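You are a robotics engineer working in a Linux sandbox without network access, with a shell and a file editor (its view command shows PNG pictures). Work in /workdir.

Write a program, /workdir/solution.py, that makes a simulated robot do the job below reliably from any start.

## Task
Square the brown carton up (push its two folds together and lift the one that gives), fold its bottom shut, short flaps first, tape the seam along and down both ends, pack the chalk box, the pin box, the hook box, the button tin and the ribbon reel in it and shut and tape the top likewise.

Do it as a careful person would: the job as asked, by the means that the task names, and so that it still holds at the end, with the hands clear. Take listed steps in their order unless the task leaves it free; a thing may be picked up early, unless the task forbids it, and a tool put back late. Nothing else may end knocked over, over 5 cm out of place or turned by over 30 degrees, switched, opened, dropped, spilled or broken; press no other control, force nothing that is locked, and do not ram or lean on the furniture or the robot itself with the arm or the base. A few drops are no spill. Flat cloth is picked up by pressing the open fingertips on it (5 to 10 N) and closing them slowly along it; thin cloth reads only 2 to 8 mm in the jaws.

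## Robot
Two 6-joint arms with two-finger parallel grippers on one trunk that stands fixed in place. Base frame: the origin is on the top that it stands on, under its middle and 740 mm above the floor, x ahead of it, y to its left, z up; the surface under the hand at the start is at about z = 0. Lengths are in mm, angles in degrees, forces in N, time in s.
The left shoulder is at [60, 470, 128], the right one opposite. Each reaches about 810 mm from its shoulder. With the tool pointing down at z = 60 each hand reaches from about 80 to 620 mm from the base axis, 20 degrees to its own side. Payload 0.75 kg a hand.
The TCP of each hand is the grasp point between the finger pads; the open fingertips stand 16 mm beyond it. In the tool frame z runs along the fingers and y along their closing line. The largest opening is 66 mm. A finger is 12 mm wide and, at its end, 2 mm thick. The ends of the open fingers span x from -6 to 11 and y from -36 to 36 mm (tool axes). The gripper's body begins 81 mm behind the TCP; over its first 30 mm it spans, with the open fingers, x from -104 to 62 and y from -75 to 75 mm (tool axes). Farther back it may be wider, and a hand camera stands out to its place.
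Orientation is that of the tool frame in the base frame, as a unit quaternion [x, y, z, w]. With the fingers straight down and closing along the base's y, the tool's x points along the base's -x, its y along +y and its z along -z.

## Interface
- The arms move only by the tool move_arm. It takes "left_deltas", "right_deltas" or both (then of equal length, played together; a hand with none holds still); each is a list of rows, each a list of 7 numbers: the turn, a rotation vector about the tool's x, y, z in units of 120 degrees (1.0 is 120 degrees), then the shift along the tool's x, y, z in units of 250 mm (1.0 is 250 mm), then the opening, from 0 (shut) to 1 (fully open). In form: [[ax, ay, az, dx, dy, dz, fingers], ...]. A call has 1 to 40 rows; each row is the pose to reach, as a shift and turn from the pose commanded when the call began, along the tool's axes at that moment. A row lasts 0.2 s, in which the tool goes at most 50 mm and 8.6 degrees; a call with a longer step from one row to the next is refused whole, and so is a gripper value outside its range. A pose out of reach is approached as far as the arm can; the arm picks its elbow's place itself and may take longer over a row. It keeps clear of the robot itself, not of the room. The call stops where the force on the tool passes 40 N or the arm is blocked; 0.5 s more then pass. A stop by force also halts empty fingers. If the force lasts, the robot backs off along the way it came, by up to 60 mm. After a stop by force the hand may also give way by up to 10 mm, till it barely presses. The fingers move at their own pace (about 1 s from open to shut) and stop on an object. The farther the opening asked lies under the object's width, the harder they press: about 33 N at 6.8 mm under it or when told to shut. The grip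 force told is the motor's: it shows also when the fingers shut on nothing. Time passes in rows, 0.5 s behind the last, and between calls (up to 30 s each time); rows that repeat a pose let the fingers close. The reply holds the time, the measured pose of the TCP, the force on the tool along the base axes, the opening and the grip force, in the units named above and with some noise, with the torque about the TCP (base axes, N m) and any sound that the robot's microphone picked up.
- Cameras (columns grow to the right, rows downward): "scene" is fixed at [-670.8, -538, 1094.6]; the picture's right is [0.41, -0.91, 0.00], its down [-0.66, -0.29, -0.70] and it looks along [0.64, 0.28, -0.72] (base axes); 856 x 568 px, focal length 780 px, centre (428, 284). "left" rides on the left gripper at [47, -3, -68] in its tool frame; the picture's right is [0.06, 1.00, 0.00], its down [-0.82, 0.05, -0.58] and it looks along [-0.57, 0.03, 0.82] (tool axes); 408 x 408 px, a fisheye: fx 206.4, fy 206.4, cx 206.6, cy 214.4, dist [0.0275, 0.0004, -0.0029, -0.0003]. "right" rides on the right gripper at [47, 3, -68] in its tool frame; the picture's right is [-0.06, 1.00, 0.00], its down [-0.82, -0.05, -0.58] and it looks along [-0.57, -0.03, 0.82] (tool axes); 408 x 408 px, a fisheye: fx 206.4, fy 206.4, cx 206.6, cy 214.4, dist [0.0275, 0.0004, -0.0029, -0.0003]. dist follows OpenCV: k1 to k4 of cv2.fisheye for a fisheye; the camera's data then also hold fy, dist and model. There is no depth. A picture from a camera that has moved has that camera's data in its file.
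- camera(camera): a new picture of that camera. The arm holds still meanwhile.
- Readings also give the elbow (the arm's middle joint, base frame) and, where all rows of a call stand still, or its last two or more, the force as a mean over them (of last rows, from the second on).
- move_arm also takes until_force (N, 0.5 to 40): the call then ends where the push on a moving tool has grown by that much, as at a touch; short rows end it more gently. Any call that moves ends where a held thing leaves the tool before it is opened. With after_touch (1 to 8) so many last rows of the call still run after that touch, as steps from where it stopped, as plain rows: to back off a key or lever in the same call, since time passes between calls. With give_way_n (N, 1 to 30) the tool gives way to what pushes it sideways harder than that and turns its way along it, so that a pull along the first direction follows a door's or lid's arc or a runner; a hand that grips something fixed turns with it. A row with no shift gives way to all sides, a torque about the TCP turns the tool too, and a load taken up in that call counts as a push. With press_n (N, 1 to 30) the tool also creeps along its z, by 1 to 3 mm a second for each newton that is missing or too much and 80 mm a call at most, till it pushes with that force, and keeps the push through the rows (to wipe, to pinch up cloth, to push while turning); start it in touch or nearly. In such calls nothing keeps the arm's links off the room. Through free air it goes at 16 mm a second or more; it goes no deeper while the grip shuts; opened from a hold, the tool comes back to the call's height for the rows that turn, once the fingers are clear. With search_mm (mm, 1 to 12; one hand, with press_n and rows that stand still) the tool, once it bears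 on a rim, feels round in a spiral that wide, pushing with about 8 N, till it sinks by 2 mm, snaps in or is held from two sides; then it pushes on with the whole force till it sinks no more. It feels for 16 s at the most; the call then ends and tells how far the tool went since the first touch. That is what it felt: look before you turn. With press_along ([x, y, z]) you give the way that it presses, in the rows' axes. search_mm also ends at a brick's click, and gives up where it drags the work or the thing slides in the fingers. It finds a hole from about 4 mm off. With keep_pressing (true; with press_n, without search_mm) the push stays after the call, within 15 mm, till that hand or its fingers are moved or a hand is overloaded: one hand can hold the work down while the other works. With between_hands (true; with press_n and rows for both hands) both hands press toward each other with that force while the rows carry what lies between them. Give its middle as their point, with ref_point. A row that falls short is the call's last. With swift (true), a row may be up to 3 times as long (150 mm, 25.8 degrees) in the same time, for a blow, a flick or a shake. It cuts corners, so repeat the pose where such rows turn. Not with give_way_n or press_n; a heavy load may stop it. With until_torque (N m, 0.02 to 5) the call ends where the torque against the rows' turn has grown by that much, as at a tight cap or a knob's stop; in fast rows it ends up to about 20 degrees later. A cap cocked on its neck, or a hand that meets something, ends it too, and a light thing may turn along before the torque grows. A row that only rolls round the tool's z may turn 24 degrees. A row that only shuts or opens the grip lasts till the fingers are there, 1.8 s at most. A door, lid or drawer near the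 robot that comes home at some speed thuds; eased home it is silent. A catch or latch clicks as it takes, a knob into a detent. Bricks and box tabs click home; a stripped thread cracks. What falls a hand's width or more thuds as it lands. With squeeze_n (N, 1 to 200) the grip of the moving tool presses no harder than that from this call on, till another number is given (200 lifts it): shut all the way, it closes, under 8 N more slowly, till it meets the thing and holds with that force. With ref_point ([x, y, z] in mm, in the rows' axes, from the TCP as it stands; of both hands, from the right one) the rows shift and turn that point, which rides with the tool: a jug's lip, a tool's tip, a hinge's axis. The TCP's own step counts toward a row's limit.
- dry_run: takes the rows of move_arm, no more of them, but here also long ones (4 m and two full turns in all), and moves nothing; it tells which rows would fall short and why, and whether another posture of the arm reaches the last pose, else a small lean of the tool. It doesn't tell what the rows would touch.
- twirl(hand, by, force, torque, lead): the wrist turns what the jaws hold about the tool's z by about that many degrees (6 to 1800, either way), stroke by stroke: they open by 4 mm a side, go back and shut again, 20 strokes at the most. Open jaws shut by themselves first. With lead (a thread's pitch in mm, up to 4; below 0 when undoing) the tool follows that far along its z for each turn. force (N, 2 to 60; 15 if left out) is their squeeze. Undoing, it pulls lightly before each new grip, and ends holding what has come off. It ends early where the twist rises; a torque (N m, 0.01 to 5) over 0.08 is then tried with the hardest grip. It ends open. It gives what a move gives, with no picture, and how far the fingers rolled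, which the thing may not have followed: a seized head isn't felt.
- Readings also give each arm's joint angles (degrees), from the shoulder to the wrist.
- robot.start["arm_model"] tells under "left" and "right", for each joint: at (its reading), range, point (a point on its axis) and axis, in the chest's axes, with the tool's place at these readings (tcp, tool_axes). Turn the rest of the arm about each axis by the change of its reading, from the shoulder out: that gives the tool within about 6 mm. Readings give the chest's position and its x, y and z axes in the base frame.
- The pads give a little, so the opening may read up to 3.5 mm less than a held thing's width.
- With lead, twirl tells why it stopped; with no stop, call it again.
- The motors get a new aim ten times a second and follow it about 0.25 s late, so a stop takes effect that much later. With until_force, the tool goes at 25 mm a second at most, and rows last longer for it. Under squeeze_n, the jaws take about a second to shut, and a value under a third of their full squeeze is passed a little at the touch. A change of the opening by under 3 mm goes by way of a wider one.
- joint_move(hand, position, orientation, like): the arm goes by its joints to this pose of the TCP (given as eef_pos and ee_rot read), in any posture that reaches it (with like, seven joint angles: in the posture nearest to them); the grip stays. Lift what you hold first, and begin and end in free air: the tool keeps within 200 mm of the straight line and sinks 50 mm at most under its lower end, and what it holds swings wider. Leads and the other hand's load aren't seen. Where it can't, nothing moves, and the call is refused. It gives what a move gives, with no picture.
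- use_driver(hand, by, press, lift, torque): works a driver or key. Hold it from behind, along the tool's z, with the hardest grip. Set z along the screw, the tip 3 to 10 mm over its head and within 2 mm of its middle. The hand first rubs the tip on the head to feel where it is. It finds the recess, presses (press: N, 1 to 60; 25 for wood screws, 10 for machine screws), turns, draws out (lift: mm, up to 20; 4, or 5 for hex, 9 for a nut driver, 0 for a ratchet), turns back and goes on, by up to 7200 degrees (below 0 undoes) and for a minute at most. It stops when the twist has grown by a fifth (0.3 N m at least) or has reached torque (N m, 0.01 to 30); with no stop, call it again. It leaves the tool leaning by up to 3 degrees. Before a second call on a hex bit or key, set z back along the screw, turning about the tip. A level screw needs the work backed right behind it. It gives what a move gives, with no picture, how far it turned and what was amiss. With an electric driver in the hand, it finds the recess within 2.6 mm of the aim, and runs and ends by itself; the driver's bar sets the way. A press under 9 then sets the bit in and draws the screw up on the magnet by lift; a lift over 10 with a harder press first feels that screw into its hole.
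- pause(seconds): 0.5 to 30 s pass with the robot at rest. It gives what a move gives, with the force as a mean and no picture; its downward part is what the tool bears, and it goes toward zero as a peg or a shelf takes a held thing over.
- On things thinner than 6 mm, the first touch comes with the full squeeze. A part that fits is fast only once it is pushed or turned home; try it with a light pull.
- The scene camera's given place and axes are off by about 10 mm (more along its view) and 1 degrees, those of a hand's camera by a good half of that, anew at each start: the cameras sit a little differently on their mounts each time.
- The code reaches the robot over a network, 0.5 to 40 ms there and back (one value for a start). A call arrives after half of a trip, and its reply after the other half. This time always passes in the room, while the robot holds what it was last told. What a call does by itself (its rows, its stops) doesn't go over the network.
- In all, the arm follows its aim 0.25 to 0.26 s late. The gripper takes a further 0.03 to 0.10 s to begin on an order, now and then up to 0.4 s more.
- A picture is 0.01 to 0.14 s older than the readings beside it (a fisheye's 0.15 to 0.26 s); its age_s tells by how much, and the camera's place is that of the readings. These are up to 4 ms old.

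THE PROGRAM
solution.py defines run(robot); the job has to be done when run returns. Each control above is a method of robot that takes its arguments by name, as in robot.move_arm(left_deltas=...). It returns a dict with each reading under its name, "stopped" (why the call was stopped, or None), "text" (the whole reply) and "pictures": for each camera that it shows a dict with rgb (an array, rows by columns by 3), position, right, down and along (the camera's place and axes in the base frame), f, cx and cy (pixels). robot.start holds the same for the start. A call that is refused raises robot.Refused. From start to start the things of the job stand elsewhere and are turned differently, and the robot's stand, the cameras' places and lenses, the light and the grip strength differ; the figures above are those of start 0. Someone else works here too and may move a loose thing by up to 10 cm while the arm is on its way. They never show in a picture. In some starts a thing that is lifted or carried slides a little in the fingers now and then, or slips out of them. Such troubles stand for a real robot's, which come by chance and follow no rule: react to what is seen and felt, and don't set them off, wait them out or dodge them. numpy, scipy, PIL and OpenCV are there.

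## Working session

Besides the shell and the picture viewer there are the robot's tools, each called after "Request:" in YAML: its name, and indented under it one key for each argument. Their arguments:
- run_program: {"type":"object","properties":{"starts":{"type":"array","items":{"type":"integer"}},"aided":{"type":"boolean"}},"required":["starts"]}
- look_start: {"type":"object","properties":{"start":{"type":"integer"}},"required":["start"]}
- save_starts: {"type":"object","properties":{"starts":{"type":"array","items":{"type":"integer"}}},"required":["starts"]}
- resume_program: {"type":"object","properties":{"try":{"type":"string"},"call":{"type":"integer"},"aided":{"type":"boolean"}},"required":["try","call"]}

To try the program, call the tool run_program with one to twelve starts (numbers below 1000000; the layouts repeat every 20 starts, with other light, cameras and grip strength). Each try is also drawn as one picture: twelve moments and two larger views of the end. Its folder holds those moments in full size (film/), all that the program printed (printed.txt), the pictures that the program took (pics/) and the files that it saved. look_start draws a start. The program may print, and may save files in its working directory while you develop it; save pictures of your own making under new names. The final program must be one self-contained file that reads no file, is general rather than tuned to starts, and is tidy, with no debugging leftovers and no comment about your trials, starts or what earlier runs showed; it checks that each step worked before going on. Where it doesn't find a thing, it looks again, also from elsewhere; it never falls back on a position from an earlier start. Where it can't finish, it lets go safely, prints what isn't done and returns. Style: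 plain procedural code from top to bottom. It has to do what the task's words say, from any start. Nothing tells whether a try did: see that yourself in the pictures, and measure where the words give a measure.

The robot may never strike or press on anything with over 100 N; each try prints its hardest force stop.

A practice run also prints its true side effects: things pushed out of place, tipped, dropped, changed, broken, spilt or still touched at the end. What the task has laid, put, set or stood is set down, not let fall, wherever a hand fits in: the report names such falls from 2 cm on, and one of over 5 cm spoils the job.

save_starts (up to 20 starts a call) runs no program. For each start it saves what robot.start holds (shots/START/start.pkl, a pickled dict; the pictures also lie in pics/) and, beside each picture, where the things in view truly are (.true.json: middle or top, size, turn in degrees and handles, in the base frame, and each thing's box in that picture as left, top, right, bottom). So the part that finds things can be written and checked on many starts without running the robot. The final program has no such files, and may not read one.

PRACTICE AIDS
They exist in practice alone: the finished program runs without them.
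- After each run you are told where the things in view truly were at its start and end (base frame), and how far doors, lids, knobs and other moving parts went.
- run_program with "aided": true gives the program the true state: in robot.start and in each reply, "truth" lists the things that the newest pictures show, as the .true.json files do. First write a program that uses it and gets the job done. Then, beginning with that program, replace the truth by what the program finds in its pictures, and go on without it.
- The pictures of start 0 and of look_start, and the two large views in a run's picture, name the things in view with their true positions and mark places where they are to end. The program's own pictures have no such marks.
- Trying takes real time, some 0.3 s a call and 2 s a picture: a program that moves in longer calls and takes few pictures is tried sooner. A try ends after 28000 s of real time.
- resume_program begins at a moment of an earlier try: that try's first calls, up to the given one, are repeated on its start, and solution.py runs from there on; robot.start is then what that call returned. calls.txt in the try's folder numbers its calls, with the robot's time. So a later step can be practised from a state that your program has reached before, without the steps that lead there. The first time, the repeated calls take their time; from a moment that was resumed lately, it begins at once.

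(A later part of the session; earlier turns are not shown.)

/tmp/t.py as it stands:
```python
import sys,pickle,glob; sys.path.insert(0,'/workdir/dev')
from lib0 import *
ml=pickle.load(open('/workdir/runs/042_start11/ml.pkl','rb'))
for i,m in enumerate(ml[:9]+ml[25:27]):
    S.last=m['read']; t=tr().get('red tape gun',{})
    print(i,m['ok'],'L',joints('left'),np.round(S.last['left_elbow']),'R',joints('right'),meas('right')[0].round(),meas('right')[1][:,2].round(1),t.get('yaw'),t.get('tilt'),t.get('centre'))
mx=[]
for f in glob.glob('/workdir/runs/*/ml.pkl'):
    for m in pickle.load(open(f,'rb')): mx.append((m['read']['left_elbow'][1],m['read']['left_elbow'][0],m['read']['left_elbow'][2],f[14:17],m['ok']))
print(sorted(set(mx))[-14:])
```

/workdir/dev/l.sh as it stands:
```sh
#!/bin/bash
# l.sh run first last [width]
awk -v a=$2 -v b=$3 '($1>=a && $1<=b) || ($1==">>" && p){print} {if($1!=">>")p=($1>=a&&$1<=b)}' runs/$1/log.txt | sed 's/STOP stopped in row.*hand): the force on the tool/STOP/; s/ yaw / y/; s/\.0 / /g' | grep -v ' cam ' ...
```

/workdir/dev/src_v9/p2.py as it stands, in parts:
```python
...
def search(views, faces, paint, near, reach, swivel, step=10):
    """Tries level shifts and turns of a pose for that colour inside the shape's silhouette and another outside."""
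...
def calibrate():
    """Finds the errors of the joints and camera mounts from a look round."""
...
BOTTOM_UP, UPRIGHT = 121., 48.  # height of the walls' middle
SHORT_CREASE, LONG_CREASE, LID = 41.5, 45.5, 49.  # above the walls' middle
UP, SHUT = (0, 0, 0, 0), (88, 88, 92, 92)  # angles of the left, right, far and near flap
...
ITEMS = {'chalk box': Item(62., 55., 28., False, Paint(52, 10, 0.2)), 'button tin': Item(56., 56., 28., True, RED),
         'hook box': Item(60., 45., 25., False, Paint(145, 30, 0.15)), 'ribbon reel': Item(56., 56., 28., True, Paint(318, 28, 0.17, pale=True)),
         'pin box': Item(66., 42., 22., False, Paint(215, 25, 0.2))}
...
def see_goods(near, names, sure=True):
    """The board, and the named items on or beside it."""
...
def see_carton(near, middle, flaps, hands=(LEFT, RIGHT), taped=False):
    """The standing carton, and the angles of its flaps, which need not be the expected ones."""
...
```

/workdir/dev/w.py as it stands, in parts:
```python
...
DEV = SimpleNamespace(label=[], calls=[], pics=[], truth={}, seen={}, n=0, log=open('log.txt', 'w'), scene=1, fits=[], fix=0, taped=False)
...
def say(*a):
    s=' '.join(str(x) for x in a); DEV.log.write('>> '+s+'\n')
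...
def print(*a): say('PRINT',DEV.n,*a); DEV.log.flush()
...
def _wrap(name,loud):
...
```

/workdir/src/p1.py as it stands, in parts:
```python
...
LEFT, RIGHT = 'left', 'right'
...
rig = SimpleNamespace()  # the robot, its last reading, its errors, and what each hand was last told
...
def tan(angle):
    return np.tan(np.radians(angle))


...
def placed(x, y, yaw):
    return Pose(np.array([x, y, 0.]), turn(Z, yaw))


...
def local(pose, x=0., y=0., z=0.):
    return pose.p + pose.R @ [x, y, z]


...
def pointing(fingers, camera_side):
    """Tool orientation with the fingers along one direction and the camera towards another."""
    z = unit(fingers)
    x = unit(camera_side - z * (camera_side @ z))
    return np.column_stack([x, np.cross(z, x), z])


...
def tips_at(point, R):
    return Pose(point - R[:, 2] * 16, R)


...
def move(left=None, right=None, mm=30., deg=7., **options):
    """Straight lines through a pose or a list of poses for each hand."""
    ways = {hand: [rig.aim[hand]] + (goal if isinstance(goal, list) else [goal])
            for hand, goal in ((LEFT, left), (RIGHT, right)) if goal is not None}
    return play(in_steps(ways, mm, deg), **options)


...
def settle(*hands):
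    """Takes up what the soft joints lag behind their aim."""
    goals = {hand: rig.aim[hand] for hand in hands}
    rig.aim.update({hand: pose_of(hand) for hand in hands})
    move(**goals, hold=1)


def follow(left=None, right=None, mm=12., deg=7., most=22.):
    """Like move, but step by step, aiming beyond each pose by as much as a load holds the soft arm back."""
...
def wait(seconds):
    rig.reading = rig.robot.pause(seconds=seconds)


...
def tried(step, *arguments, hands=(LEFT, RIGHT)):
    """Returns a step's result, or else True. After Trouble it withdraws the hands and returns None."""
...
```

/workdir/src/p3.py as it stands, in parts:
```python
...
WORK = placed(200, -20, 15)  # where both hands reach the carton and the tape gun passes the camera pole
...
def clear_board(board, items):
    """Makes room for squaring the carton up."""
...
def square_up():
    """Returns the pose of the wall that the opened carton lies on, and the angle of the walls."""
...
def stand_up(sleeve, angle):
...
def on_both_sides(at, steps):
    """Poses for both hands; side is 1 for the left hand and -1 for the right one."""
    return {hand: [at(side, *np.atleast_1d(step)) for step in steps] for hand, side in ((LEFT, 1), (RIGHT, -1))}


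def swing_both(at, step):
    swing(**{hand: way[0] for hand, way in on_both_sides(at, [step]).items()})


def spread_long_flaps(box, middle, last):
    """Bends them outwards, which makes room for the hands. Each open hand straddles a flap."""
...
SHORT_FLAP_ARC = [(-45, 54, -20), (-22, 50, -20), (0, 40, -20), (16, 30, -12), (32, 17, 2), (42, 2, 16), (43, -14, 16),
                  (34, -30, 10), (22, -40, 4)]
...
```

```bash
cd /workdir; dev/l.sh 072_start164 336 346 230; echo; python3 dev/gun8.py '072*' 2>&1 | cut -c1-200 | tail -30; cat dev/w.py | head -90
```

```text
336 tape_seam t544 r -33,-87,278 e -16,-4,-18 F -8,-1,-2 w23 | c 213,-19,121 y16 v 0,0,-100 bB=90 fB=90 lB=92 lW=92 rB=93  
337 tape_seam t546 r -32,-88,273 e -15,-6,-19 F -6,-2,-2 w23 | c 213,-19,121 y16 v 0,0,-100 bB=90 fB=90 lB=92 lW=92 rB=93  
338 tape_seam t547 r -18,-81,285 e -1,2,-1 F -6,-1,-7 w23 | c 213,-19,121 y16 v 0,0,-100 bB=90 fB=90 lB=92 lW=92 rB=93  
339 tape_seam t548 r -9,-76,296 e -6,3,-14 F -6,-1,-7 w23 | c 213,-19,121 y16 v 0,0,-100 bB=90 fB=90 lB=92 lW=92 rB=93  heard: snap
340 tape_seam t550 r -42,-103,303 e -49,-29,-19 F 1,0,-5 w23 | c 213,-19,121 y16 v 0,0,-100 bB=90 fB=90 lB=92 lW=92 rB=93  
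341 tape_seam t552 r -28,-168,394 e 15,-65,72 F 0,1,-5 w23 | c 213,-19,121 y16 v 0,0,-100 bB=90 fB=90 lB=92 lW=92 rB=93  
342 tape_seam t554 l 258,95,259 e 79,41,94 F -3,2,-2 w30 | c 213,-18,122 y16 v 0,0,-100 bB=90 fB=90 lB=92 lW=92 rB=92  
>> whole True
>> 282-343 tape_seam t554 c 213,-18,122 y16 v 0,0,-100 bB=90 fB=90 lB=92 lW=92 rB=92
344 stow_gun t557 r 215,-258,488 e 238,-88,76 F 0,0,0 w0 | c 213,-18,122 y16 v 0,0,-100 bB=90 fB=90 lB=92 lW=92 rB=92 STOP stopped in row 12 (right hand): the held thing left the tool heard: thud
>> !344 stow_gun stopped in row 12 (right hand): the held thing left the tool; the commanded pose is now the measured one heard: thud
>> PRINT 344 Setback: a thing has slipped from the right hand.
345 withdraw t559 r 215,-258,487 e 0,0,0 F 0,0,-1 w14 | c 213,-18,122 y16 v 0,0,-100 bB=90 fB=90 lB=92 lW=92 rB=92  
346 withdraw t560 r 215,-258,506 e 0,0,19 F -1,-1,-2 w14 | c 213,-18,122 y16 v 0,0,-100 bB=90 fB=90 lB=92 lW=92 rB=92  

/workdir/dev/gun8.py:15: RuntimeWarning: invalid value encountered in arccos
  P0=P0 or P; q=P.R.T@(p-P.p)-Z*(cc[2]+LID); rows.append((q,P0.R.T@(P.p-P0.p),yaw_of(P)-yaw_of(P0),P.R.T@force_on(LEFT),np.degrees(np.arccos(abs(R[2,1]))),c['read']['right_grip_force'],cc[2],np.degree
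160@309B grip 31 shift  -0.7   0.9 yaw 0.2 tilt 0.8 leftF  -0.6   0.4  13.5 pry 5.8 land 87 end shift   2.2   2.4 1.1
160@712T grip 32 shift  -1.5  -1.2 yaw -0.5 tilt 0.0 leftF  -0.9   1.9  15.7 pry 6.3 land 78 end shift   1.8  -1.2 0.1
161@293B grip 25 shift  -2.8  -2.4 yaw -1.9 tilt 0.5 leftF  -2.6  -1.8  18.1 pry 7.0 land 97 end shift   5.9  -2.5 -0.3
161@717T grip 25 shift  -0.3  -0.7 yaw 0.1 tilt 0.2 leftF  -0.7   4.3  19.3 pry 6.3 land 81 end shift   2.2  -1.5 0.8
162@286B grip 24 shift  -1.9  -0.4 yaw -1.4 tilt 0.8 leftF  -2.0  -1.1  13.4 pry 6.2 land 102 end shift  10.7   0.3 1.2
162@663T grip 24 shift  -0.8  -0.1 yaw -0.1 tilt 0.2 leftF  -1.4   3.5  16.8 pry 6.3 land 89 end shift   7.8  -0.5 1.8
163@263B grip 32 shift  -0.3  -0.2 yaw -0.2 tilt 0.1 leftF  -2.0   0.4  20.3 pry 4.3 land 91 end shift   3.6   0.9 0.7
163@617T grip 32 shift   0.0   0.0 yaw 0.0 tilt nan leftF  -0.5   6.6  22.5 pry 6.0 land 86 end shift  -0.4  -1.2 0.8
164@282B grip 31 shift  -1.3   0.2 yaw -0.5 tilt 0.3 leftF  -1.8   0.6  15.2 pry 5.1 land 92 end shift   3.5   0.5 0.1
164@714T grip 30 shift  -3.7  -1.1 yaw -0.3 tilt 0.1 leftF  -1.5   0.3  15.3 pry 6.7 land 82 end shift   3.0  -2.7 2.3
166@304B grip 33 shift  -0.8  -0.5 yaw -0.2 tilt 0.1 leftF  -1.5  -2.5  16.9 pry 6.2 land 86 end shift   1.0  -0.4 0.1
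166@750T grip 33 shift  -1.0  -0.8 yaw 0.0 tilt 0.0 leftF  -0.8   1.8  15.3 pry 6.0 land 80 end shift   1.7  -1.3 0.6
167@245B grip 32 shift   0.0   0.0 yaw 0.0 tilt 0.2 leftF  -1.9   0.3  19.6 pry 5.1 land 108 end shift   1.2   0.9 0.4
167@601T grip 32 shift  -2.0  -1.1 yaw -0.2 tilt 0.0 leftF  -1.1   3.6  17.4 pry 6.2 land 79 end shift   0.1  -1.8 1.2
168@309B grip 25 shift  -2.4  -0.2 yaw -0.1 tilt 2.1 leftF  -3.2  -0.8  14.7 pry 6.4 land 86 end shift   0.2   0.0 0.7
168@722T grip 25 shift  -0.1  -0.6 yaw 0.1 tilt 0.0 leftF  -1.3   5.5  19.7 pry 6.3 land 101 end shift   0.1  -1.7 0.6
169@274B grip 28 shift  -3.0  -1.0 yaw -0.5 tilt 2.0 leftF  -3.0  -1.9  15.4 pry 6.5 land 93 end shift   1.4  -1.9 0.5
169@703T grip 28 shift  -0.0   0.0 yaw 0.0 tilt 0.0 leftF  -1.0   4.0  19.5 pry 6.0 land 104 end shift   2.5  -2.7 1.6
170@264B grip 32 shift  -0.3  -0.2 yaw -0.2 tilt 0.2 leftF  -2.5   1.4  20.5 pry 6.2 land 107 end shift   0.4   0.5 -0.0
170@647T grip 33 shift  -0.4  -0.2 yaw 0.3 tilt 0.0 leftF  -1.5   7.0  21.3 pry 6.2 land 109 end shift   1.9  -0.4 0.9
171@266B grip 32 shift  -0.5  -0.3 yaw -0.4 tilt 0.1 leftF  -1.0   0.5  20.9 pry 4.4 land 97 end shift   7.4   0.1 1.2
171@635T grip 32 shift  -0.1  -0.1 yaw 0.1 tilt 0.1 leftF  -1.6   2.7  18.5 pry 6.5 land 99 end shift   1.0  -0.3 0.5

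# ================================================================ DEV WRAPPER
import pickle, traceback
DEV = SimpleNamespace(label=[], calls=[], pics=[], truth={}, seen={}, n=0, log=open('log.txt', 'w'), scene=1, fits=[], fix=0, taped=False)
_STD=('time_s','left_eef','left_ee_','left_con','left_ft','left_wid','left_grip','left_joint','left_elb','right_eef','right_ee_','right_con','right_ft','right_wid','right_grip','right_joint','right_elb','chest','left_mean','right_mean','stops so far','stopped in','left joints','right joints')
MP={'brown carton':('centre',(0,0,-77)),'brown carton back wall':('centre',(0,0,77)),'brown carton left wall':('centre',(-112,0,0)),'brown carton right wall':('centre',(112,0,0))}
for _e,_s in (('top',1),('bottom',-1)):
    for _n,_p in (('front',(0,45.5,-77)),('back',(0,45.5,77)),('left',(-112,41.5,0)),('right',(112,41.5,0))): MP[f'brown carton {_n} {_e} flap']=('pivot',(_p[0],_p[1]*_s,_p[2]))
def _I(v): return ','.join(str(int(round(x))) for x in v)
def cpose(T):
    A=[];B=[]
    for n,(k,p) in MP.items():
        if n in T and k in T[n]: A.append(p); B.append(T[n][k])
    A=np.array(A,float);B=np.array(B,float); R=Rotation.align_vectors(B-B.mean(0),A-A.mean(0))[0].as_matrix()
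    return B.mean(0)-R@A.mean(0),R
def cstate(T):
    s=' '.join(f"{n[13]}{n.split()[-2][0].upper() if 'flap' in n else 'W'}={t['now']:.0f}" for n,t in sorted(T.items()) if 'now' in t and n[13:] not in('back wall','right wall') and abs(t['now'])>3 or n=='brown carton left wall')
    w=T.get('brown carton left wall',{}).get('now',0)
    try:
        if abs(w-90)<12:
            c,R=cpose(T); s=f"c {_I(c)} yaw {wrapped(heading(R[:,0]),180):.0f} v {_I(R[:,1]*100)} "+s
        elif 'brown carton inside' in T:
            t=T['brown carton inside']; s=f"in {_I(t['top'])} yaw {t['yaw']} "+s
    except Exception: pass
    return s
def say(*a):
    s=' '.join(str(x) for x in a); DEV.log.write('>> '+s+'\n')
import builtins
def print(*a): say('PRINT',DEV.n,*a); DEV.log.flush()
class Spy:
    def __init__(s, robot): s.r=robot; s.start=robot.start; s.Refused=robot.Refused
    def __getattr__(s, name):
        fn=getattr(s.r,name)
        def w(**k):
            r=fn(**k); DEV.n+=1; T={t['name']:t for t in r.get('truth',[])}; lab='/'.join(DEV.label)
            if name=='dry_run': DEV.log.write(f"{DEV.n} {lab} dry {r['text'][:200]}\n"); return r
            DEV.truth=T
            if name=='camera':
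                DEV.seen.update(T); DEV.pics.append(dict(n=DEV.n,label=lab,cam=k['camera'],pic=r['pictures'][k['camera']],truth=T,read={a:b for a,b in rig.reading.items() if a not in('pictures','truth','text')}))
                DEV.log.write(f"{DEV.n} {lab} cam {k['camera']} {cstate(T)} {[l for l in r['text'].splitlines() if 'heard' in l] or ''}\n")
                return r
            e=' // '.join(l for l in r['text'].split('\n') if not l.startswith(_STD))
            hs=''
            for h in (LEFT,RIGHT):
                if h+'_deltas' in k or name=='pause':
                    p=bent(h,Pose(np.array(r[h+'_eef_pos']),Rotation.from_quat(r[h+'_ee_rot']).as_matrix()),rig.error[h][:6]).p; hs+=f" {h[0]} {_I(p)} e {_I(p-rig.aim[h].p)} F {_I(r[h+'_contact_force'])} w{r[h+'_width']:.0f} |"
            if 'slide_board' in lab and 'trimmings board' in T: hs+=f" B {_I(T['trimmings board']['centre'][:2])} {T['trimmings board']['yaw']:.0f}"
            DEV.log.write(f"{DEV.n} {DEV.label[-1] if DEV.label else ''} t{r['time_s']:.0f}{hs} {cstate(T)} {'STOP '+r['stopped'][:60] if r['stopped'] else ''} {e[:160]}\n"); DEV.log.flush()
            if (r['stopped'] and 'until_force' not in k) or 'reach' in e or 'leant' in e or 'thud' in e: say(f'!{DEV.n}',lab,r['stopped'],e[:250])
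            DEV.calls.append(dict(n=DEV.n,label=lab,aim={h:tuple(v) for h,v in rig.aim.items()},opening=dict(rig.opening),taken={h:tuple(v) for h,v in rig.taken.items()},home=rig.gun_home and tuple(rig.gun_home),read={a:b for a,b in r.items() if a!='pictures'}))
            return r
        return w
def scene(tag=''):
    """a scene picture, which also makes the truth list full"""
    if DEV.scene: DEV.label.append('scene'+tag); rig.robot.camera(camera='scene'); DEV.label.pop()
def tsleeve(T):
    N=lambda n:T.get('brown carton '+n)
    w=N('left wall')['now'] if N('left wall') else 180-N('back wall')['now'] if N('back wall') else N('right wall')['now']
    if N('inside'): t=N('inside'); P=placed(*t['top'][:2],t['yaw']); return shifted(P,P.R[:,1]*40),w
    t=N('back wall'); P=placed(*t['centre'][:2],heading(t['axis'])+90)
    if P.R[1,0]>0: P=placed(*P.p[:2],yaw_of(P)+180)
    return shifted(P,-P.R[:,0]*150*cos(w)),w
def tcarton(T):
    c,R=cpose(T); P=alike(placed(c[0],c[1],heading(R[:,0])),WORK); end='bottom' if c[2]>90 else 'top'
    ang={}
    for n in('front','back','left','right'):
        t=T.get(f'brown carton {n} {end} flap'); loc=P.R.T@R@np.array(MP[f'brown carton {n} top flap'][1])*[1,1,0]
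        key=('left' if loc[1]>0 else 'right') if n in('front','back') else ('far' if loc[0]>0 else 'near')
        ang[key]=t['now'] if t else np.nan
    return P,np.array([ang[k] for k in('left','right','far','near')])
def tthing(T,name):
    if name=='board': t=T['trimmings board']; return placed(*t['centre'][:2],t['yaw'])
    if name=='tape gun': t=T['red tape gun']; return placed(*t['handles'][0][:2],t['yaw'])
    t=T[name]; return shifted(placed(*t['centre'][:2],t['yaw']),Z*round(t['foot_top_z'][0]/12)*12)
def gun_now(T,b):
    t=T['red tape gun']; H=np.array(t['handles'][0]); e=unit(np.array(t['centre'])-H); y=unit(np.cross(-b,e)); k=np.arctan2(17,94)
    Xg=e*np.cos(k)-y*np.sin(k); Yg=e*np.sin(k)+y*np.cos(k); return H+236*Xg-34*Yg,Xg
#ENDHELP
def end_views(box, middle):
    """The far end as the left hand sees it, and the near end as the right one does."""
    far = Pose(local(box, 185, 95, middle + 90), slanted(-Y, 10, unit(Y + 0.5 * X)))
    near = Pose(local(box, -225, -85, middle + 90), slanted(Y, 10, -unit(Y + 0.5 * X)))
    swing(left=shifted(far, Z * 90 - X * 40 + Y * 40), right=shifted(near, Z * 90 + X * 60 - Y * 50))
    views = look_from(left=far, right=near)
    swing(left=shifted(far, Z * 90 - X * 40 + Y * 40), right=shifted(near, Z * 90 + X * 60 - Y * 50))
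    return views
def seen_now(n):
    T=dict(DEV.truth)
    for e in DEV.pics[-n:]: T.update(e['truth'])
    return T
```

```bash
cd /workdir; dev/l.sh 072_start166 483 499 200; echo;  dev/l.sh 072_start165 84 93 200; cat dev/mk.sh; ls dev
```

```text
>> 474-483 place:chalk t812 c 206,-16,47 y13 v 0,0,100 bB=90 bT=-58 fB=90 fT=-57 lW=91
484 lies_in t813 l 201,-5,209 e -6,28,4 F 1,-5,2 w66 | c 206,-16,47 y13 v 0,0,100 bB=90 bT=-58 fB=90 fT=-57 lW=91  
>>   485 lies_in chalk box True true True 5,-30,18 -77 [4.0, 32.0]
486 see_goods t816 l 244,250,296 e 45,254,81 F 2,-2,1 w66 | in 207,-16,8 y13 bT=-58 fB=90 fT=-57  
488 see_goods t820 l 300,305,287 e 59,51,-8 F -1,1,-2 w66 | in 207,-16,8 y13 bT=-58 fT=-57  
>>   489 see board err -5,0,0 m0.88 pics 2 val  true 
>>   489 item button tin err -5,-1,0 m0.60
>>   489 item hook box err -5,0,1 m0.74
>>   489 item ribbon reel err -6,0,0 m0.66
>>   489 item pin box err -7,0,1 m0.73
490 drag t825 l 212,294,101 e -86,-10,-184 F 2,-2,0 w62 | B 212,295 85 in 207,-16,8 y13 bT=-58 fB=90 fT=-57 rB=90  
491 drag t826 l 213,294,55 e 3,-1,-43 F 1,0,1 w62 | B 212,295 85 in 207,-16,8 y13 bT=-58 fB=90 fT=-57 rB=90  
492 drag t827 l 209,294,47 e -3,1,-8 F 0,0,2 w62 | B 212,295 85 in 207,-16,8 y13 bT=-58 fB=90 fT=-57 rB=90  
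493 drag t830 l 209,294,28 e 0,-1,-20 F 0,0,3 w62 | B 212,295 85 in 207,-16,8 y13 bT=-58 fB=90 fT=-57 rB=90 STOP changed 
494 drag t831 l 209,294,28 e 0,0,0 F 0,0,8 w62 | B 212,295 85 in 207,-16,8 y13 bT=-58 fB=90 fT=-57 rB=90  
495 drag t832 l 209,294,27 e 0,-1,3 F -3,2,17 w62 | B 212,295 85 in 207,-16,8 y13 bT=-58 fB=90 fT=-57 rB=90  
496 drag t832 l 209,279,27 e 0,-15,6 F -2,8,25 w62 | B 212,281 85 in 207,-16,8 y13 bT=-58 fB=90 fT=-57 rB=90  
497 drag t833 l 209,279,28 e 1,3,6 F -1,0,5 w62 | B 212,280 85 in 207,-16,8 y13 fB=90 fT=-57 lB=90 rB=90 STOP passed i 
>> !497 slide_board/slide/drag stopped in row 2 (left hand): the force on the tool passed its limit at 40 N (the readings are from after the stop); the commanded pose is now the measured one 
498 drag t835 l 206,281,93 e -3,2,65 F 0,-1,-1 w62 | B 212,280 85 in 207,-16,8 y13 bT=-58 fB=90 fT=-57 rB=90  
499 see_goods t837 l 234,214,294 e 25,-64,196 F -2,2,-2 w66 | B 212,280 85 in 207,-16,8 y13 bT=-58 fB=90 fT=-57  

84 drag t113 l 88,-117,25 e 1,-2,0 F -1,1,4 w0 | r 203,-342,28 e 0,0,0 F 3,2,4 w0 | in 81,-225,79 y-66 lW=2  
85 drag t113 l 88,-118,25 e -1,-3,9 F 0,4,9 w0 | r 203,-343,28 e 2,1,1 F 2,1,6 w0 | in 81,-225,79 y-66 lW=2  
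86 drag t114 l 91,-107,25 e 2,8,15 F -3,-3,10 w0 | r 190,-337,28 e -10,7,3 F 6,-3,10 w0 | in 78,-213,79 y-70 lW=2  
87 drag t116 l 116,-87,25 e 8,10,16 F -5,2,12 w0 | r 172,-322,28 e -11,11,4 F 8,-7,13 w0 | in 85,-190,79 y-79 lW=2  
88 drag t117 l 149,-71,25 e 10,6,15 F -4,1,12 w0 | r 150,-311,28 e -13,8,3 F 4,-4,10 w0 | in 96,-165,79 y-91 lW=2  
89 drag t118 l 167,-55,25 e 1,5,14 F -2,-7,8 w0 | r 133,-297,28 e -11,10,3 F 3,-1,10 w0 | in 99,-146,79 y-99 lW=2  
90 drag t119 l 203,-28,18 e 20,15,4 F 0,0,0 w0 | r 119,-287,27 e -11,9,2 F 2,0,3 w0 | in 104,-135,82 y-106 lW=2  
91 drag t120 l 204,-21,17 e 4,5,6 F 2,0,13 w0 | r 118,-270,26 e 2,16,2 F -1,-17,31 w0 | in 104,-118,82 y-107 lW=2  
92 drag t121 l 208,-15,18 e 7,-1,16 F -1,2,0 w0 | r 118,-264,27 e 2,-1,5 F -1,1,1 w0 | in 102,-112,82 y-106 lW=2 STOP passed  
>> !92 bring_sleeve/drag stopped in row 3 (right hand): the force on the tool passed its limit at 40 N (the readings are from after the stop); the commanded pose is now the measured one 
93 drag t123 l 207,-16,76 e 0,-1,58 F 0,0,-2 w0 | r 118,-268,92 e 0,-4,66 F 0,0,-2 w0 | in 103,-111,79 y-106 lW=2  
#!/bin/bash
# usage: dev/mk.sh [trial file]
cd /workdir; cat src/p1.py src/p2.py src/p3.py dev/w.py $1 > solution.py; python3 -m py_compile solution.py && echo built
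a.png
c1.py
c2.py
c3.py
c4.py
cal.py
cal2.py
cal3.py
cam.py
chk.py
col.py
e1.py
e10.py
e11.py
e12.py
e13.py
e14.py
e15.py
e16.py
e17.py
e18.py
e19.py
e2.py
e20.py
e21.py
e22.py
e23.py
e24.py
e25.py
e26.py
e27.py
e3.py
e4.py
e5.py
e6.py
e7.py
e8.py
e9.py
ed.py
ev.py
f1.py
f2.py
f3.py
f4.py
fake.py
gun.py
gun2.py
gun3.py
gun4.py
gun5.py
gun6.py
gun7.py
gun8.py
guns.txt
hh.py
it.py
jump.py
l.sh
lay.py
layouts.png
li.py
li2.py
li3.py
li4.py
li5.py
li6.py
lib0.py
lib1.py
m0.png
m1.png
m2.png
m3.png
mk.sh
mont.py
moved.py
p2_look.py
p2_old.py
q.py
rel.py
sc.py
sf.py
sheet.py
src_v1
src_v2
src_v3
src_v4
src_v5
src_v6
src_v7
src_v8
src_v9
t.py
t1.py
v.py
w.py
```

```bash
cd /workdir; sed -n 91,200p dev/w.py | cut -c1-260; ls -t dev/e*.py dev/t*.py | head -4; cat dev/t.py | head -30
```

```text
def note(*a): DEV.log.write('>> '+' '.join(str(x) for x in a)+'\n')
def _err(P,Q,rnd=False): return np.r_[(P.p-Q.p)[:2],0 if rnd else wrapped(yaw_of(P)-yaw_of(Q),180)]
_see=see
def see(name,take,fit,near,sure=True):
    n0=len(DEV.pics); DEV.fits.append(dict(name=name,call=DEV.n,n0=n0,near=tuple(near),sure=sure,label='/'.join(DEV.label)))
    try: f,views=_see(name,take,fit,near,sure)
    except Trouble:
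        if not DEV.fix or not rig.robot.start.get('truth'): raise
        say('  NOT SEEN',name); f,views=Fit(Pose(near.p+X*999,near.R),np.zeros(5),0),take(near,0)
    DEV.fits[-1].update(n1=len(DEV.pics),nv=len(views),fit=(tuple(f.pose),f.values,f.match))
    try:
        T=seen_now(len(views)); tv=[]
        if name!='carton': P=tthing(T,name)
        elif 'see_sleeve' in DEV.label: P,w=tsleeve(T); tv=[w]
        else: P,ang=tcarton(T); tv=np.r_[T.get('brown carton left wall',{'now':90})['now']-90,ang]
        e=_err(f.pose,P,name in ITEMS and ITEMS[name].round); bad=np.linalg.norm(e[:2])>(18 if name=='tape gun' else 11) or abs(e[2])>5
        (say if bad else note)(f"  {DEV.n} see {name} err {_I(e)} m{f.match:.2f} pics {len(DEV.pics)-n0} val {_I(f.values)} true {' '.join(f'{x:.0f}' for x in tv)}"+' BAD'*int(bad))
        if bad and DEV.fix: f=Fit(P if name=='tape gun' or 'see_sleeve' in DEV.label else alike(P,near),np.nan_to_num(tv),1)
    except Exception as x: note('  no truth',name,f'm{f.match:.2f}',repr(x))
    return f,views
_fit_item=fit_item
def fit_item(views,name,near,reach):
    f=_fit_item(views,name,near,reach)
    try:
        P=tthing(seen_now(len(views)),name); e=_err(f.pose,P,ITEMS[name].round); bad=(np.linalg.norm(e[:2])>9 or abs(e[2])>6)
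        (say if bad and f.match>0.5 else note)(f"  {DEV.n} item {name} err {_I(e)} m{f.match:.2f}"+' BAD'*int(bad))
    except Exception: pass
    return f
_fit_grip=fit_grip
def fit_grip(view,tool):
    f=_fit_grip(view,tool)
    try:
        G=chained(tool,f.pose); t=seen_now(1)['red tape gun']
        note(f'  {DEV.n} grip m{f.match:.2f} val',_I(f.values),'roller',_I(local(f.pose,*ROLLER)),'err',_I(local(G,94,17,29)-t['centre']),'roller err',_I(local(G,*ROLLER)-gun_now(seen_now(1),-G.R[:,2])[0]))
    except Exception as x: note('no grip truth',repr(x))
    return f
_see_carton=see_carton
def see_carton(*a,**k):
    r=_see_carton(*a,**k); note('  flaps',_I(r[1]))
    if DEV.taped: DEV.taped=False; end_views(r[0],a[1])
    return r
_tape_seam=tape_seam
def tape_seam(*a):
    r=_tape_seam(*a); DEV.taped=True; note('whole',r); return r
_calibrate=calibrate
def calibrate():
    _calibrate(); note('cal',*[np.round(e,1).tolist() for e in rig.error.values()]); save_rig()
def save_rig(): pickle.dump(({h:tuple(m) for h,m in rig.mount.items()},rig.error),open('rig.pkl','wb'))
def resume(run,n):
    """state of the program after call n of an earlier run"""
    m,rig.error=pickle.load(open(f'/workdir/runs/{run}/rig.pkl','rb')); rig.mount={h:Pose(*v) for h,v in m.items()}; save_rig()
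    c=[c for c in pickle.load(open(f'/workdir/runs/{run}/calls.pkl','rb')) if c['n']<=n][-1]
    rig.aim={h:Pose(*v) for h,v in c['aim'].items()}; rig.opening=c['opening']; DEV.n=n; rig.taken={h:Pose(*v) for h,v in c.get('taken',{}).items()}; rig.gun_home=c.get('home') and Pose(*c['home'])
_lies_in=lies_in
def lies_in(box,name):
    r=_lies_in(box,name); t=seen_now(1).get(name); q=None if t is None else (np.array(t['centre'])-box.p)@box.R
    true=q is not None and abs(q[0])<110 and abs(q[1])<75
    (note if r==true else say)(f'  {DEV.n} lies_in {name} {r} true {true}',None if q is None else _I(q),None if t is None else t.get('yaw'),t and t.get('foot_top_z'))
    return true if DEV.fix and rig.robot.start.get('truth') else r
def _wrap(name,loud):
    fn=globals()[name]
    def w(*a,**k):
        DEV.label.append(name+(':'+a[0].split()[0] if a and isinstance(a[0],str) and a[0] in ITEMS else '')); n0=DEV.n
        try: r=fn(*a,**k)
        finally: lab=DEV.label.pop()
        if loud>1: scene(lab)
        if loud: note(f"{n0+1}-{DEV.n} {lab} t{rig.reading['time_s']:.0f}",cstate(DEV.truth))
        return r
    globals()[name]=w
for _n in 'calibrate drag slide see_goods see_sleeve see_carton see_gun see_grip see_item squeeze_folds lift_fold bring_sleeve slide_board take_gun put_back fetch_gun stow_gun gun_in_place pick end_views withdraw lies_in'.split():
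    if _n in globals(): _wrap(_n,0)
for _n in 'open_sleeve overbend push_past_pole stand_on_top fold_short_flaps spread_long_flaps bring_to_work fold_long_flaps hold_long_flaps tape_seam turn_over slide_carton place'.split():
    if _n in globals(): _wrap(_n,2)
_run=run
def run(robot):
    try:
        if 'trial' in globals():
            spy=Spy(robot); spy.start=dict(robot.start); spy.start['pictures']={**{h:dict(right=X,down=Y,along=Z,position=Z) for h in SHOULDER},**robot.start.get('pictures',{})}
            connect(spy); DEV.truth={t['name']:t for t in robot.start.get('truth',[])}; trial()
        else: _run(Spy(robot))
    except BaseException: say('CRASH',traceback.format_exc()[-900:])
    finally:
        pickle.dump([dict(e,pic=dict(e['pic'],rgb=cv2.imencode('.webp',np.ascontiguousarray(e['pic']['rgb']),[cv2.IMWRITE_WEBP_QUALITY,101])[1])) for e in DEV.pics[20*('trial' not in globals()):]],open('pics.pkl','wb')); pickle.dump(DEV.fits,open('fits.pkl','w
dev/t.py
dev/ed.py
dev/ev.py
dev/e27.py
def true_gun():
    rig.robot.camera(camera='scene'); t=seen_now(3).get('red tape gun')
    if not t: return None
    P=placed(*t['handles'][0][:2],t['yaw']); fl=np.cross(P.R[:,0],np.array(t['centre'])-P.p)[2]<0
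    say('gun',_I(t['handles'][0]),'c',_I(t['centre']),t['yaw'],'flipped' if fl else 'normal',t.get('foot_top_z'))
    return Pose(P.p+Z*54,P.R@turn(X,180)) if fl else P
def trial():
    calibrate(); swing(left=PARKED)
    k=int(abs(rig.error[LEFT][3])*1000)%4
    mid=(UPRIGHT,BOTTOM_UP)[k%2]
    held=retried(take_gun,WORK,mid,hands=[RIGHT])
    if k>1: move(right=gun_at(WORK,mid,held,(-70,-190,110),36))
    say('case',k)
    del rig.taken[RIGHT]; set_jaws(RIGHT,50); wait(1); withdraw([RIGHT])
    look_from(right=viewpoint(RIGHT,np.array([330.,-230,0]),270,0,0))
    g=true_gun()
    look_from(right=viewpoint(RIGHT,local(g,100)*[1,1,0],270,0,0)); look_from(right=viewpoint(RIGHT,local(g,100)*[1,1,0],270,0,10))
    tried(fetch_gun,g,hands=[RIGHT])
    tried(see_gun,placed(50,-680,0),False,hands=[RIGHT]); true_gun(); say('home',_I(chained(rig.gun_home, inverse(gun_grasp(placed(0, 0, 0)))).p),round(yaw_of(rig.gun_home)))
```

```bash
cd /workdir; cat > dev/sf2.py <<'E'
import sys,re,glob
for d in sorted(sum([glob.glob('runs/'+p) for p in sys.argv[1:]],[])):
    L=open(d+'/log.txt').read().split('\n'); out=[]
    for l in L:
        m=re.match(r'>> \d+-\d+ (overbend|stand_on_top|spread_long_flaps|fold_short_flaps).*?(yaw -?\d+)?.*lW=(\d+)',l)
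        if m: out.append(m[1][:2]+m[3])
        m=re.search(r'see carton err (\S+) m(\S+) pics 2 val (-?\d+),.*true (-?\d+)',l)
        if m and any(o.startswith('st') for o in out): out.append(f'[e{m[1]} s{m[3]}/{-int(m[4])}]')
        if out and out[-1].startswith('fo'): break
    print(d[5:8],d[-3:],' '.join(out)[:170])
E
python3 dev/sf2.py '069*' '070*' '072*'
```

```text
069 120 ov93 st87 [e4,-2,3 s6/3] [e4,-2,2 s6/3] sp85 [e4,-1,3 s8/5] fo87
069 121 ov93 st90 [e10,-3,1 s1/0] [e10,-2,1 s2/0] sp87 [e10,0,2 s5/3] fo87
069 122 ov93 st90 [e3,-1,1 s0/0] [e3,-1,1 s0/0] sp87 [e4,2,2 s4/3] fo87
069 123 ov93 st94 [e0,1,0 s-2/-4] [e1,2,1 s-3/-4] sp88 [e2,4,2 s4/2] fo87
069 125 
069 126 ov93 st88 [e-3,0,3 s4/2] [e-3,0,3 s4/2] sp85 [e-3,0,4 s7/5] fo88
069 127 ov92 st85 [e-1,-8,1 s5/5] [e0,-7,1 s5/5] sp84 [e0,-1,2 s6/6] fo87
069 129 ov93 st86 [e-1,-4,3 s6/4] [e-1,-4,3 s6/4] sp85 [e-2,2,4 s8/5] fo87
069 132 ov93 st79 [e4,0,6 s11/11] [e4,0,6 s11/11] sp88 [e5,0,2 s2/2] fo87
069 133 ov93 st79 [e4,-2,5 s12/11] [e4,-2,4 s11/11] sp93 [e4,5,-2 s-4/-3] fo88
069 135 ov93 st90 [e2,-3,0 s1/0] [e2,-3,0 s1/0] sp86 [e2,-2,1 s5/4] fo87
069 139 ov93 st79 [e4,-2,5 s11/11] [e4,-1,5 s12/11] sp89 [e4,-1,1 s2/1] fo87
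070 140 ov93 st89 [e4,-5,2 s3/1] [e5,-4,1 s3/1] sp86 [e5,-2,2 s7/4] fo87
070 141 ov2 ov93 st90 [e10,-1,1 s2/0] [e10,1,1 s1/0] sp87 [e11,0,1 s3/3] fo87
070 142 ov93 st79 [e1,-1,5 s12/11] [e1,-2,4 s11/11] sp87 [e2,3,2 s3/3] fo88
070 144 ov93 st79 [e-3,-4,5 s11/11] [e-3,-4,4 s11/11] sp92 [e-2,0,0 s-1/-2] fo87
070 145 ov93 st90 [e3,-2,2 s4/0] [e3,-1,2 s3/0] sp86 [e2,0,3 s6/4] fo87
070 147 ov93 st86 [e0,-6,1 s5/4] [e0,-7,1 s5/4] sp86 [e1,-2,2 s6/4] fo88
070 148 ov93 st89 [e8,2,2 s2/1] [e8,1,2 s2/1] sp86 [e7,2,3 s5/4] fo87
070 151 ov93 st83 [e3,-2,3 s6/7] [e3,-2,3 s6/7] sp83 [e2,2,3 s7/7] fo87
070 154 ov93 st89 [e-3,0,2 s3/1] [e-2,0,2 s2/1] sp86 [e-2,1,3 s6/4] fo87
070 156 ov93 st89 [e4,-2,1 s2/1] [e4,-1,1 s2/1] sp86 [e5,-1,2 s5/4] fo87
070 157 ov93 st89 [e4,-3,1 s2/1] [e4,-3,1 s2/1] sp87 [e5,-1,2 s4/3] fo87
070 158 ov93 st89 [e-1,-3,3 s2/1] [e-1,-3,3 s2/1] sp86 [e1,0,2 s5/4] fo87
072 160 ov93 st79 [e4,-7,4 s11/11] [e4,-7,4 s11/11] sp94 [e4,-1,0 s-1/-4] fo87
072 161 ov93 st82 [e10,-2,3 s8/8] [e10,-3,3 s8/8] sp86 [e10,3,1 s4/4] fo87
072 162 ov93 st79 [e3,-1,4 s12/11] [e3,-1,4 s12/11] sp84 [e4,1,2 s7/6] fo87
072 163 ov93 st82 [e0,1,5 s9/8] [e0,1,5 s9/8] sp90 [e1,0,1 s1/0] fo87
072 164 ov93 st84 [e-2,0,3 s7/6] [e-2,0,3 s7/6] sp85 [e-3,1,3 s7/5] fo87
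072 165 ov93 st79 [e2,0,6 s13/11] [e3,-1,6 s14/11] sp96 [e2,4,-2 s-5/-6] [e2,-2,2 s0/-3] [e3,2,8 s21/22] [e1,0,-1 s6/10] sp80
072 166 ov93 st85 [e-2,-2,3 s6/5] [e-2,-2,3 s6/5] sp85 [e-3,1,4 s7/5] fo87
072 167 ov93 st87 [e-1,-6,0 s4/3] [e-1,-6,0 s4/3] sp85 [e-1,0,1 s5/5] fo87
072 168 ov93 st78 [e5,2,7 s13/12] [e6,2,6 s13/12] sp95 [e7,1,-1 s-5/-5] [e6,0,1 s0/0] [e5,2,1 s2/3] fo87
072 169 ov93 st79 [e1,-1,6 s12/11] [e2,-2,6 s11/11] sp90 [e2,-1,1 s1/0] fo87
072 170 ov93 st85 [e4,-2,3 s7/5] [e4,-2,4 s7/5] sp85 [e3,-1,3 s7/5] fo88
072 171 ov93 st82 [e4,0,4 s8/8] [e4,-1,4 s8/8] sp84 [e4,3,4 s7/6] fo87
```

```bash
cd /workdir; cat > dev/t.py <<'E'
def fold_short_flaps(box, middle):
    def at(side, inwards, height, slant):
        out, own = box.R[:, 0] * side, box.R[:, 1] * side
        return tips_at(local(box, (110 - inwards) * side, (DEV.k * (inwards - 10) + DEV.o) * side, middle + SHORT_CREASE + height),
                       pointing(-Z - out * tan(slant) - own * tan(19), own))

    rig.opening.update(left=0, right=0)
    swing_both(at, (-40, 115, -20))
    move(**on_both_sides(at, SHORT_FLAP_ARC[:1]))
    settle(LEFT, RIGHT)
    follow(**on_both_sides(at, SHORT_FLAP_ARC[1:]))
    wait(14)
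    move(**on_both_sides(at, [(34, -25, 10), (44, 0, 14), (44, 40, 14), (30, 115, 0)]), mm=12)
_wrap('fold_short_flaps',2)
def trial():
    calibrate()
    v=int(abs(rig.error[LEFT][3])*1000)%4
    DEV.k,DEV.o=[(0.12,0),(0.25,0),(0.12,-6),(0.25,5)][v]
    say('case',DEV.k,DEV.o)
    home, items = see_goods(placed(240, 100, 0), ITEMS, sure=False)
    board = clear_board(home, items)
    stand_up(*square_up())
    box, flaps = see_carton(WORK, BOTTOM_UP, UP)
    spread_long_flaps(box, BOTTOM_UP, 85)
    box, flaps = see_carton(box, BOTTOM_UP, (-33, -33, *flaps[2:]))
    tried(fold_short_flaps,box, BOTTOM_UP)
    box, flaps = see_carton(box, BOTTOM_UP, (*flaps[:2], 92, 92))
E
dev/mk.sh dev/t.py
```

```text
built
```

Request:
run_program:
  starts: [165,168,160,169,163,144,133,139,132,142,119,105]
  aided: true

```text
start 165: the program ran to its end; ended at 355 s after 223 calls; force stops 0; side effects: pk goods was pushed out of place; picture: runs/073_start165/film.png
truly, at the start (base frame, mm): chalk box middle [364.0, -40.0, 26.0], turned 179.0 degrees; brown carton inside top [83.0, -274.0, 79.0], turned -66.0 degrees; pin box middle [180.0, 50.0, 23.0], turned -174.0 degrees; hook box middle [280.0, 54.0, 25.0], turned -178.0 degrees; button tin middle [178.0, -48.0, 26.0], turned -178.0 degrees; ribbon reel middle [270.0, -46.0, 26.0], turned 172.0 degrees; carton leaflet middle [475.0, -335.0, 133.0], turned -94.0 degrees; brown carton back top flap middle [257.0, -361.0, 11.0], turned to 0.0 degrees (shut 90.0, open 0.0); purple shorts middle [465.0, 284.0, 22.0]; brown carton back wall middle [180.0, -395.0, 11.0], turned to 178.0 degrees (shut 90.0, open 0.0); brown carton back bottom flap middle [104.0, -429.0, 11.0], turned to 0.0 degrees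 (shut 90.0, open 0.0); brown carton front top flap middle [196.0, -224.0, 2.0], turned to 0.0 degrees (shut 90.0, open 0.0); red tape gun middle [170.0, -683.0, 29.0], turned -18.0 degrees; brown carton left top flap middle [178.0, -194.0, 8.0], turned to 0.0 degrees (shut 90.0, open 0.0); brown carton left wall middle [105.0, -226.0, 8.0], turned to 2.0 degrees (shut 90.0, open 0.0); orange t-shirt middle [643.0, -694.0, 29.0]
truly, at the end (base frame, mm): brown carton middle [174.0, 62.0, 122.0], turned -158.0 degrees; chalk box middle [208.0, 203.0, 26.0], turned 168.0 degrees; brown carton inside top [203.0, -9.0, 161.0], turned -158.0 degrees; pin box middle [44.0, 329.0, 23.0], turned 175.0 degrees; hook box middle [143.0, 314.0, 25.0], turned 172.0 degrees; button tin middle [24.0, 233.0, 26.0], turned 171.0 degrees; ribbon reel middle [114.0, 216.0, 26.0], turned 161.0 degrees; brown carton back bottom flap middle [234.0, -104.0, 197.0], turned to -37.6 degrees (shut 90.0, open 0.0); brown carton front bottom flap middle [166.0, 82.0, 199.0], turned to -33.5 degrees (shut 90.0, open 0.0); brown carton left bottom flap middle [268.0, 18.0, 164.0], turned to 89.2 degrees (shut 90.0, open 0.0); brown carton right bottom flap middle [132.0, -39.0, 165.0], turned to 87.9 degrees (shut 90.0, open 0.0); brown carton back wall middle [225.0, -83.0, 122.0], turned to 92.6 degrees (shut 90.0, open 0.0); brown carton left wall middle [304.0, 31.0, 122.0], turned to 87.4 degrees (shut 90.0, open 0.0); brown carton right wall middle [96.0, -52.0, 122.0], turned to 87.4 degrees (shut 90.0, open 0.0); brown carton back top flap middle [225.0, -83.0, 38.0], turned to -0.4 degrees (shut 90.0, open 0.0); brown carton front top flap middle [174.0, 61.0, 38.0], turned to 1.3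 degrees (shut 90.0, open 0.0)
truly, parts that move: brown carton back top flap turns from 90 (shut) to 0 (open) degrees: 0 at the start, -0.4 to 0.9 on the way, -0.4 at the end; brown carton back wall turns from 90 (shut) to 0 (open) degrees: 178 at the start, 45 to 178 on the way, 92.6 at the end; brown carton back bottom flap turns from 90 (shut) to 0 (open) degrees: 0 at the start, -70.8 to 0 on the way, -37.6 at the end; brown carton front top flap turns from 90 (shut) to 0 (open) degrees: 0 at the start, 0 to 1.4 on the way, 1.3 at the end; brown carton left top flap turns from 90 (shut) to 0 (open) degrees: 0 at the start, -0.1 to 0 on the way, -0.1 at the end; brown carton left wall turns from 90 (shut) to 0 (open) degrees: 2 at the start, 2 to 135 on the way, 87.4 at the end; brown carton left bottom flap turns from 90 (shut) to 0 (open) degrees: 0 at the start, 0 to 147 on the way, 89.2 at the end; brown carton front bottom flap turns from 90 (shut) to 0 (open) degrees: 0 at the start, -64.1 to 0.7 on the way, -33.5 at the end

start 168: the program ran to its end; ended at 296 s after 185 calls; force stops 0; side effects: pk goods was pushed out of place; carton right top is still touched; picture: runs/073_start168/film.png
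truly, at the start (base frame, mm): brown carton middle [122.0, -228.0, 2.0], turned -78.0 degrees; chalk box middle [219.0, 229.0, 26.0], turned -90.0 degrees; brown carton inside top [83.0, -236.0, 79.0], turned -78.0 degrees; pin box middle [134.0, 42.0, 23.0], turned -83.0 degrees; hook box middle [127.0, 142.0, 25.0], turned -87.0 degrees; button tin middle [232.0, 43.0, 26.0], turned -86.0 degrees; ribbon reel middle [228.0, 135.0, 26.0], turned -96.0 degrees; carton leaflet middle [477.0, -279.0, 133.0], turned -109.0 degrees; brown carton back top flap middle [234.0, -358.0, 11.0], turned to 0.0 degrees (shut 90.0, open 0.0); trimmings board middle [178.0, 134.0, 6.0], turned -86.0 degrees; brown carton back wall middle [152.0, -375.0, 11.0], turned to 178.0 degrees (shut 90.0, open 0.0); brown carton front top flap middle [204.0, -211.0, 2.0], turned to 0.0 degrees (shut 90.0, open 0.0); brown carton left top flap middle [193.0, -177.0, 8.0], turned to 0.0 degrees (shut 90.0, open 0.0); brown carton left wall middle [114.0, -194.0, 8.0], turned to 2.0 degrees (shut 90.0, open 0.0); brown carton back bottom flap middle [70.0, -392.0, 11.0], turned to 0.0 degrees (shut 90.0, open 0.0); red tape gun middle [144.0, -619.0, 29.0], turned 8.0 degrees
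truly, at the end (base frame, mm): brown carton middle [161.0, 50.0, 122.0], turned -168.0 degrees; chalk box middle [202.0, 381.0, 26.0], turned -90.0 degrees; brown carton inside top [176.0, -25.0, 161.0], turned -168.0 degrees; pin box middle [115.0, 196.0, 23.0], turned -83.0 degrees; hook box middle [109.0, 296.0, 25.0], turned -87.0 degrees; button tin middle [213.0, 196.0, 26.0], turned -87.0 degrees; ribbon reel middle [209.0, 288.0, 26.0], turned -97.0 degrees; brown carton back bottom flap middle [142.0, -121.0, 200.0], turned to -32.0 degrees (shut 90.0, open 0.0); brown carton front bottom flap middle [156.0, 72.0, 198.0], turned to -35.1 degrees (shut 90.0, open 0.0); brown carton left bottom flap middle [239.0, -1.0, 196.0], turned to 32.2 degrees (shut 90.0, open 0.0); brown carton right bottom flap middle [65.0, -52.0, 192.0], turned to 40.9 degrees (shut 90.0, open 0.0); brown carton back wall middle [138.0, -102.0, 122.0], turned to 110.8 degrees (shut 90.0, open 0.0); brown carton left wall middle [259.0, -4.0, 122.0], turned to 69.2 degrees (shut 90.0, open 0.0); brown carton right wall middle [40.0, -48.0, 122.0], turned to 69.2 degrees (shut 90.0, open 0.0); brown carton back top flap middle [138.0, -102.0, 38.0], turned to -1.0 degrees (shut 90.0, open 0.0); brown carton front top flap middle [161.0, 49.0, 38.0], turned to 1.3 degrees (shut 90.0, open 0.0)
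truly, parts that move: brown carton back top flap turns from 90 (shut) to 0 (open) degrees: 0 at the start, -4.2 to 1.5 on the way, -1 at the end; brown carton back wall turns from 90 (shut) to 0 (open) degrees: 178 at the start, 45 to 178 on the way, 110.8 at the end; brown carton front top flap turns from 90 (shut) to 0 (open) degrees: 0 at the start, -0.9 to 2.6 on the way, 1.3 at the end; brown carton left top flap turns from 90 (shut) to 0 (open) degrees: 0 at the start, 0 to 0 on the way, 0 at the end; brown carton left wall turns from 90 (shut) to 0 (open) degrees: 2 at the start, 2 to 135 on the way, 69.2 at the end; brown carton back bottom flap turns from 90 (shut) to 0 (open) degrees: 0 at the start, -61.5 to 1.6 on the way, -32 at the end; brown carton left bottom flap turns from 90 (shut) to 0 (open) degrees: 0 at the start, 0 to 57.7 on the way, 32.2 at the end; brown carton front bottom flap turns from 90 (shut) to 0 (open) degrees: 0 at the start, -66.9 to 0.5 on the way, -35.1 at the end

start 160: the program ran to its end; ended at 388 s after 251 calls; force stops 0; side effects: pk goods was pushed out of place; picture: runs/073_start160/film.png
truly, at the start (base frame, mm): chalk box middle [176.0, -107.0, 26.0], turned 96.0 degrees; brown carton inside top [117.0, -301.0, 79.0], turned -89.0 degrees; pin box middle [241.0, 87.0, 23.0], turned 104.0 degrees; hook box middle [258.0, -11.0, 25.0], turned 100.0 degrees; button tin middle [143.0, 76.0, 26.0], turned 100.0 degrees; ribbon reel middle [157.0, -15.0, 26.0], turned 90.0 degrees; brown carton back top flap middle [244.0, -448.0, 11.0], turned to 0.0 degrees (shut 90.0, open 0.0); carton leaflet middle [502.0, -362.0, 133.0], turned -103.0 degrees; brown carton back wall middle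 [160.0, -450.0, 11.0], turned to 178.0 degrees (shut 90.0, open 0.0); purple shorts middle [465.0, 284.0, 22.0]; red tape gun middle [179.0, -627.0, 29.0], turned 2.0 degrees; brown carton front top flap middle [240.0, -298.0, 2.0], turned to 0.0 degrees (shut 90.0, open 0.0); brown carton left top flap middle [236.0, -263.0, 8.0], turned to 0.0 degrees (shut 90.0, open 0.0); brown carton back bottom flap middle [76.0, -452.0, 11.0], turned to 0.0 degrees (shut 90.0, open 0.0); brown carton left wall middle [156.0, -265.0, 8.0], turned to 2.0 degrees (shut 90.0, open 0.0); brown carton front bottom flap middle [73.0, -302.0, 2.0], turned to 0.0 degrees (shut 90.0, open 0.0)
truly, at the end (base frame, mm): brown carton middle [173.0, 55.0, 122.0], turned -161.0 degrees; chalk box middle [167.0, 196.0, 26.0], turned 97.0 degrees; brown carton inside top [198.0, -18.0, 161.0], turned -161.0 degrees; pin box middle [229.0, 392.0, 23.0], turned 104.0 degrees; hook box middle [248.0, 293.0, 25.0], turned 101.0 degrees; button tin middle [141.0, 359.0, 26.0], turned 106.0 degrees; ribbon reel middle [147.0, 288.0, 26.0], turned 91.0 degrees; brown carton back bottom flap middle [224.0, -114.0, 198.0], turned to -35.7 degrees (shut 90.0, open 0.0); brown carton front bottom flap middle [166.0, 76.0, 198.0], turned to -36.4 degrees (shut 90.0, open 0.0); brown carton right bottom flap middle [126.0, -44.0, 164.0], turned to 88.9 degrees (shut 90.0, open 0.0); brown carton left bottom flap middle [265.0, 6.0, 164.0], turned to 89.5 degrees (shut 90.0, open 0.0); brown carton back wall middle [217.0, -93.0, 122.0], turned to 92.6 degrees (shut 90.0, open 0.0); brown carton right wall middle [90.0, -55.0, 122.0], turned to 87.4 degrees (shut 90.0, open 0.0); brown carton left wall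 middle [301.0, 17.0, 122.0], turned to 87.4 degrees (shut 90.0, open 0.0); brown carton back top flap middle [217.0, -92.0, 38.0], turned to 1.4 degrees (shut 90.0, open 0.0); brown carton front top flap middle [173.0, 55.0, 38.0], turned to -0.2 degrees (shut 90.0, open 0.0)
truly, parts that move: brown carton back top flap turns from 90 (shut) to 0 (open) degrees: 0 at the start, 0 to 1.8 on the way, 1.4 at the end; brown carton back wall turns from 90 (shut) to 0 (open) degrees: 178 at the start, 45 to 178 on the way, 92.6 at the end; brown carton front top flap turns from 90 (shut) to 0 (open) degrees: 0 at the start, -0.2 to 1.4 on the way, -0.2 at the end; brown carton left top flap turns from 90 (shut) to 0 (open) degrees: 0 at the start, -0.2 to 0 on the way, -0.2 at the end; brown carton back bottom flap turns from 90 (shut) to 0 (open) degrees: 0 at the start, -67.9 to 0 on the way, -35.7 at the end; brown carton left wall turns from 90 (shut) to 0 (open) degrees: 2 at the start, 2 to 135 on the way, 87.4 at the end; brown carton front bottom flap turns from 90 (shut) to 0 (open) degrees: 0 at the start, -69.2 to 0.2 on the way, -36.4 at the end; brown carton left bottom flap turns from 90 (shut) to 0 (open) degrees: 0 at the start, 0 to 147.4 on the way, 89.5 at the end

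start 169: the program ran to its end; ended at 319 s after 202 calls; force stops 0; side effects: pk goods was pushed out of place; picture: runs/073_start169/film.png
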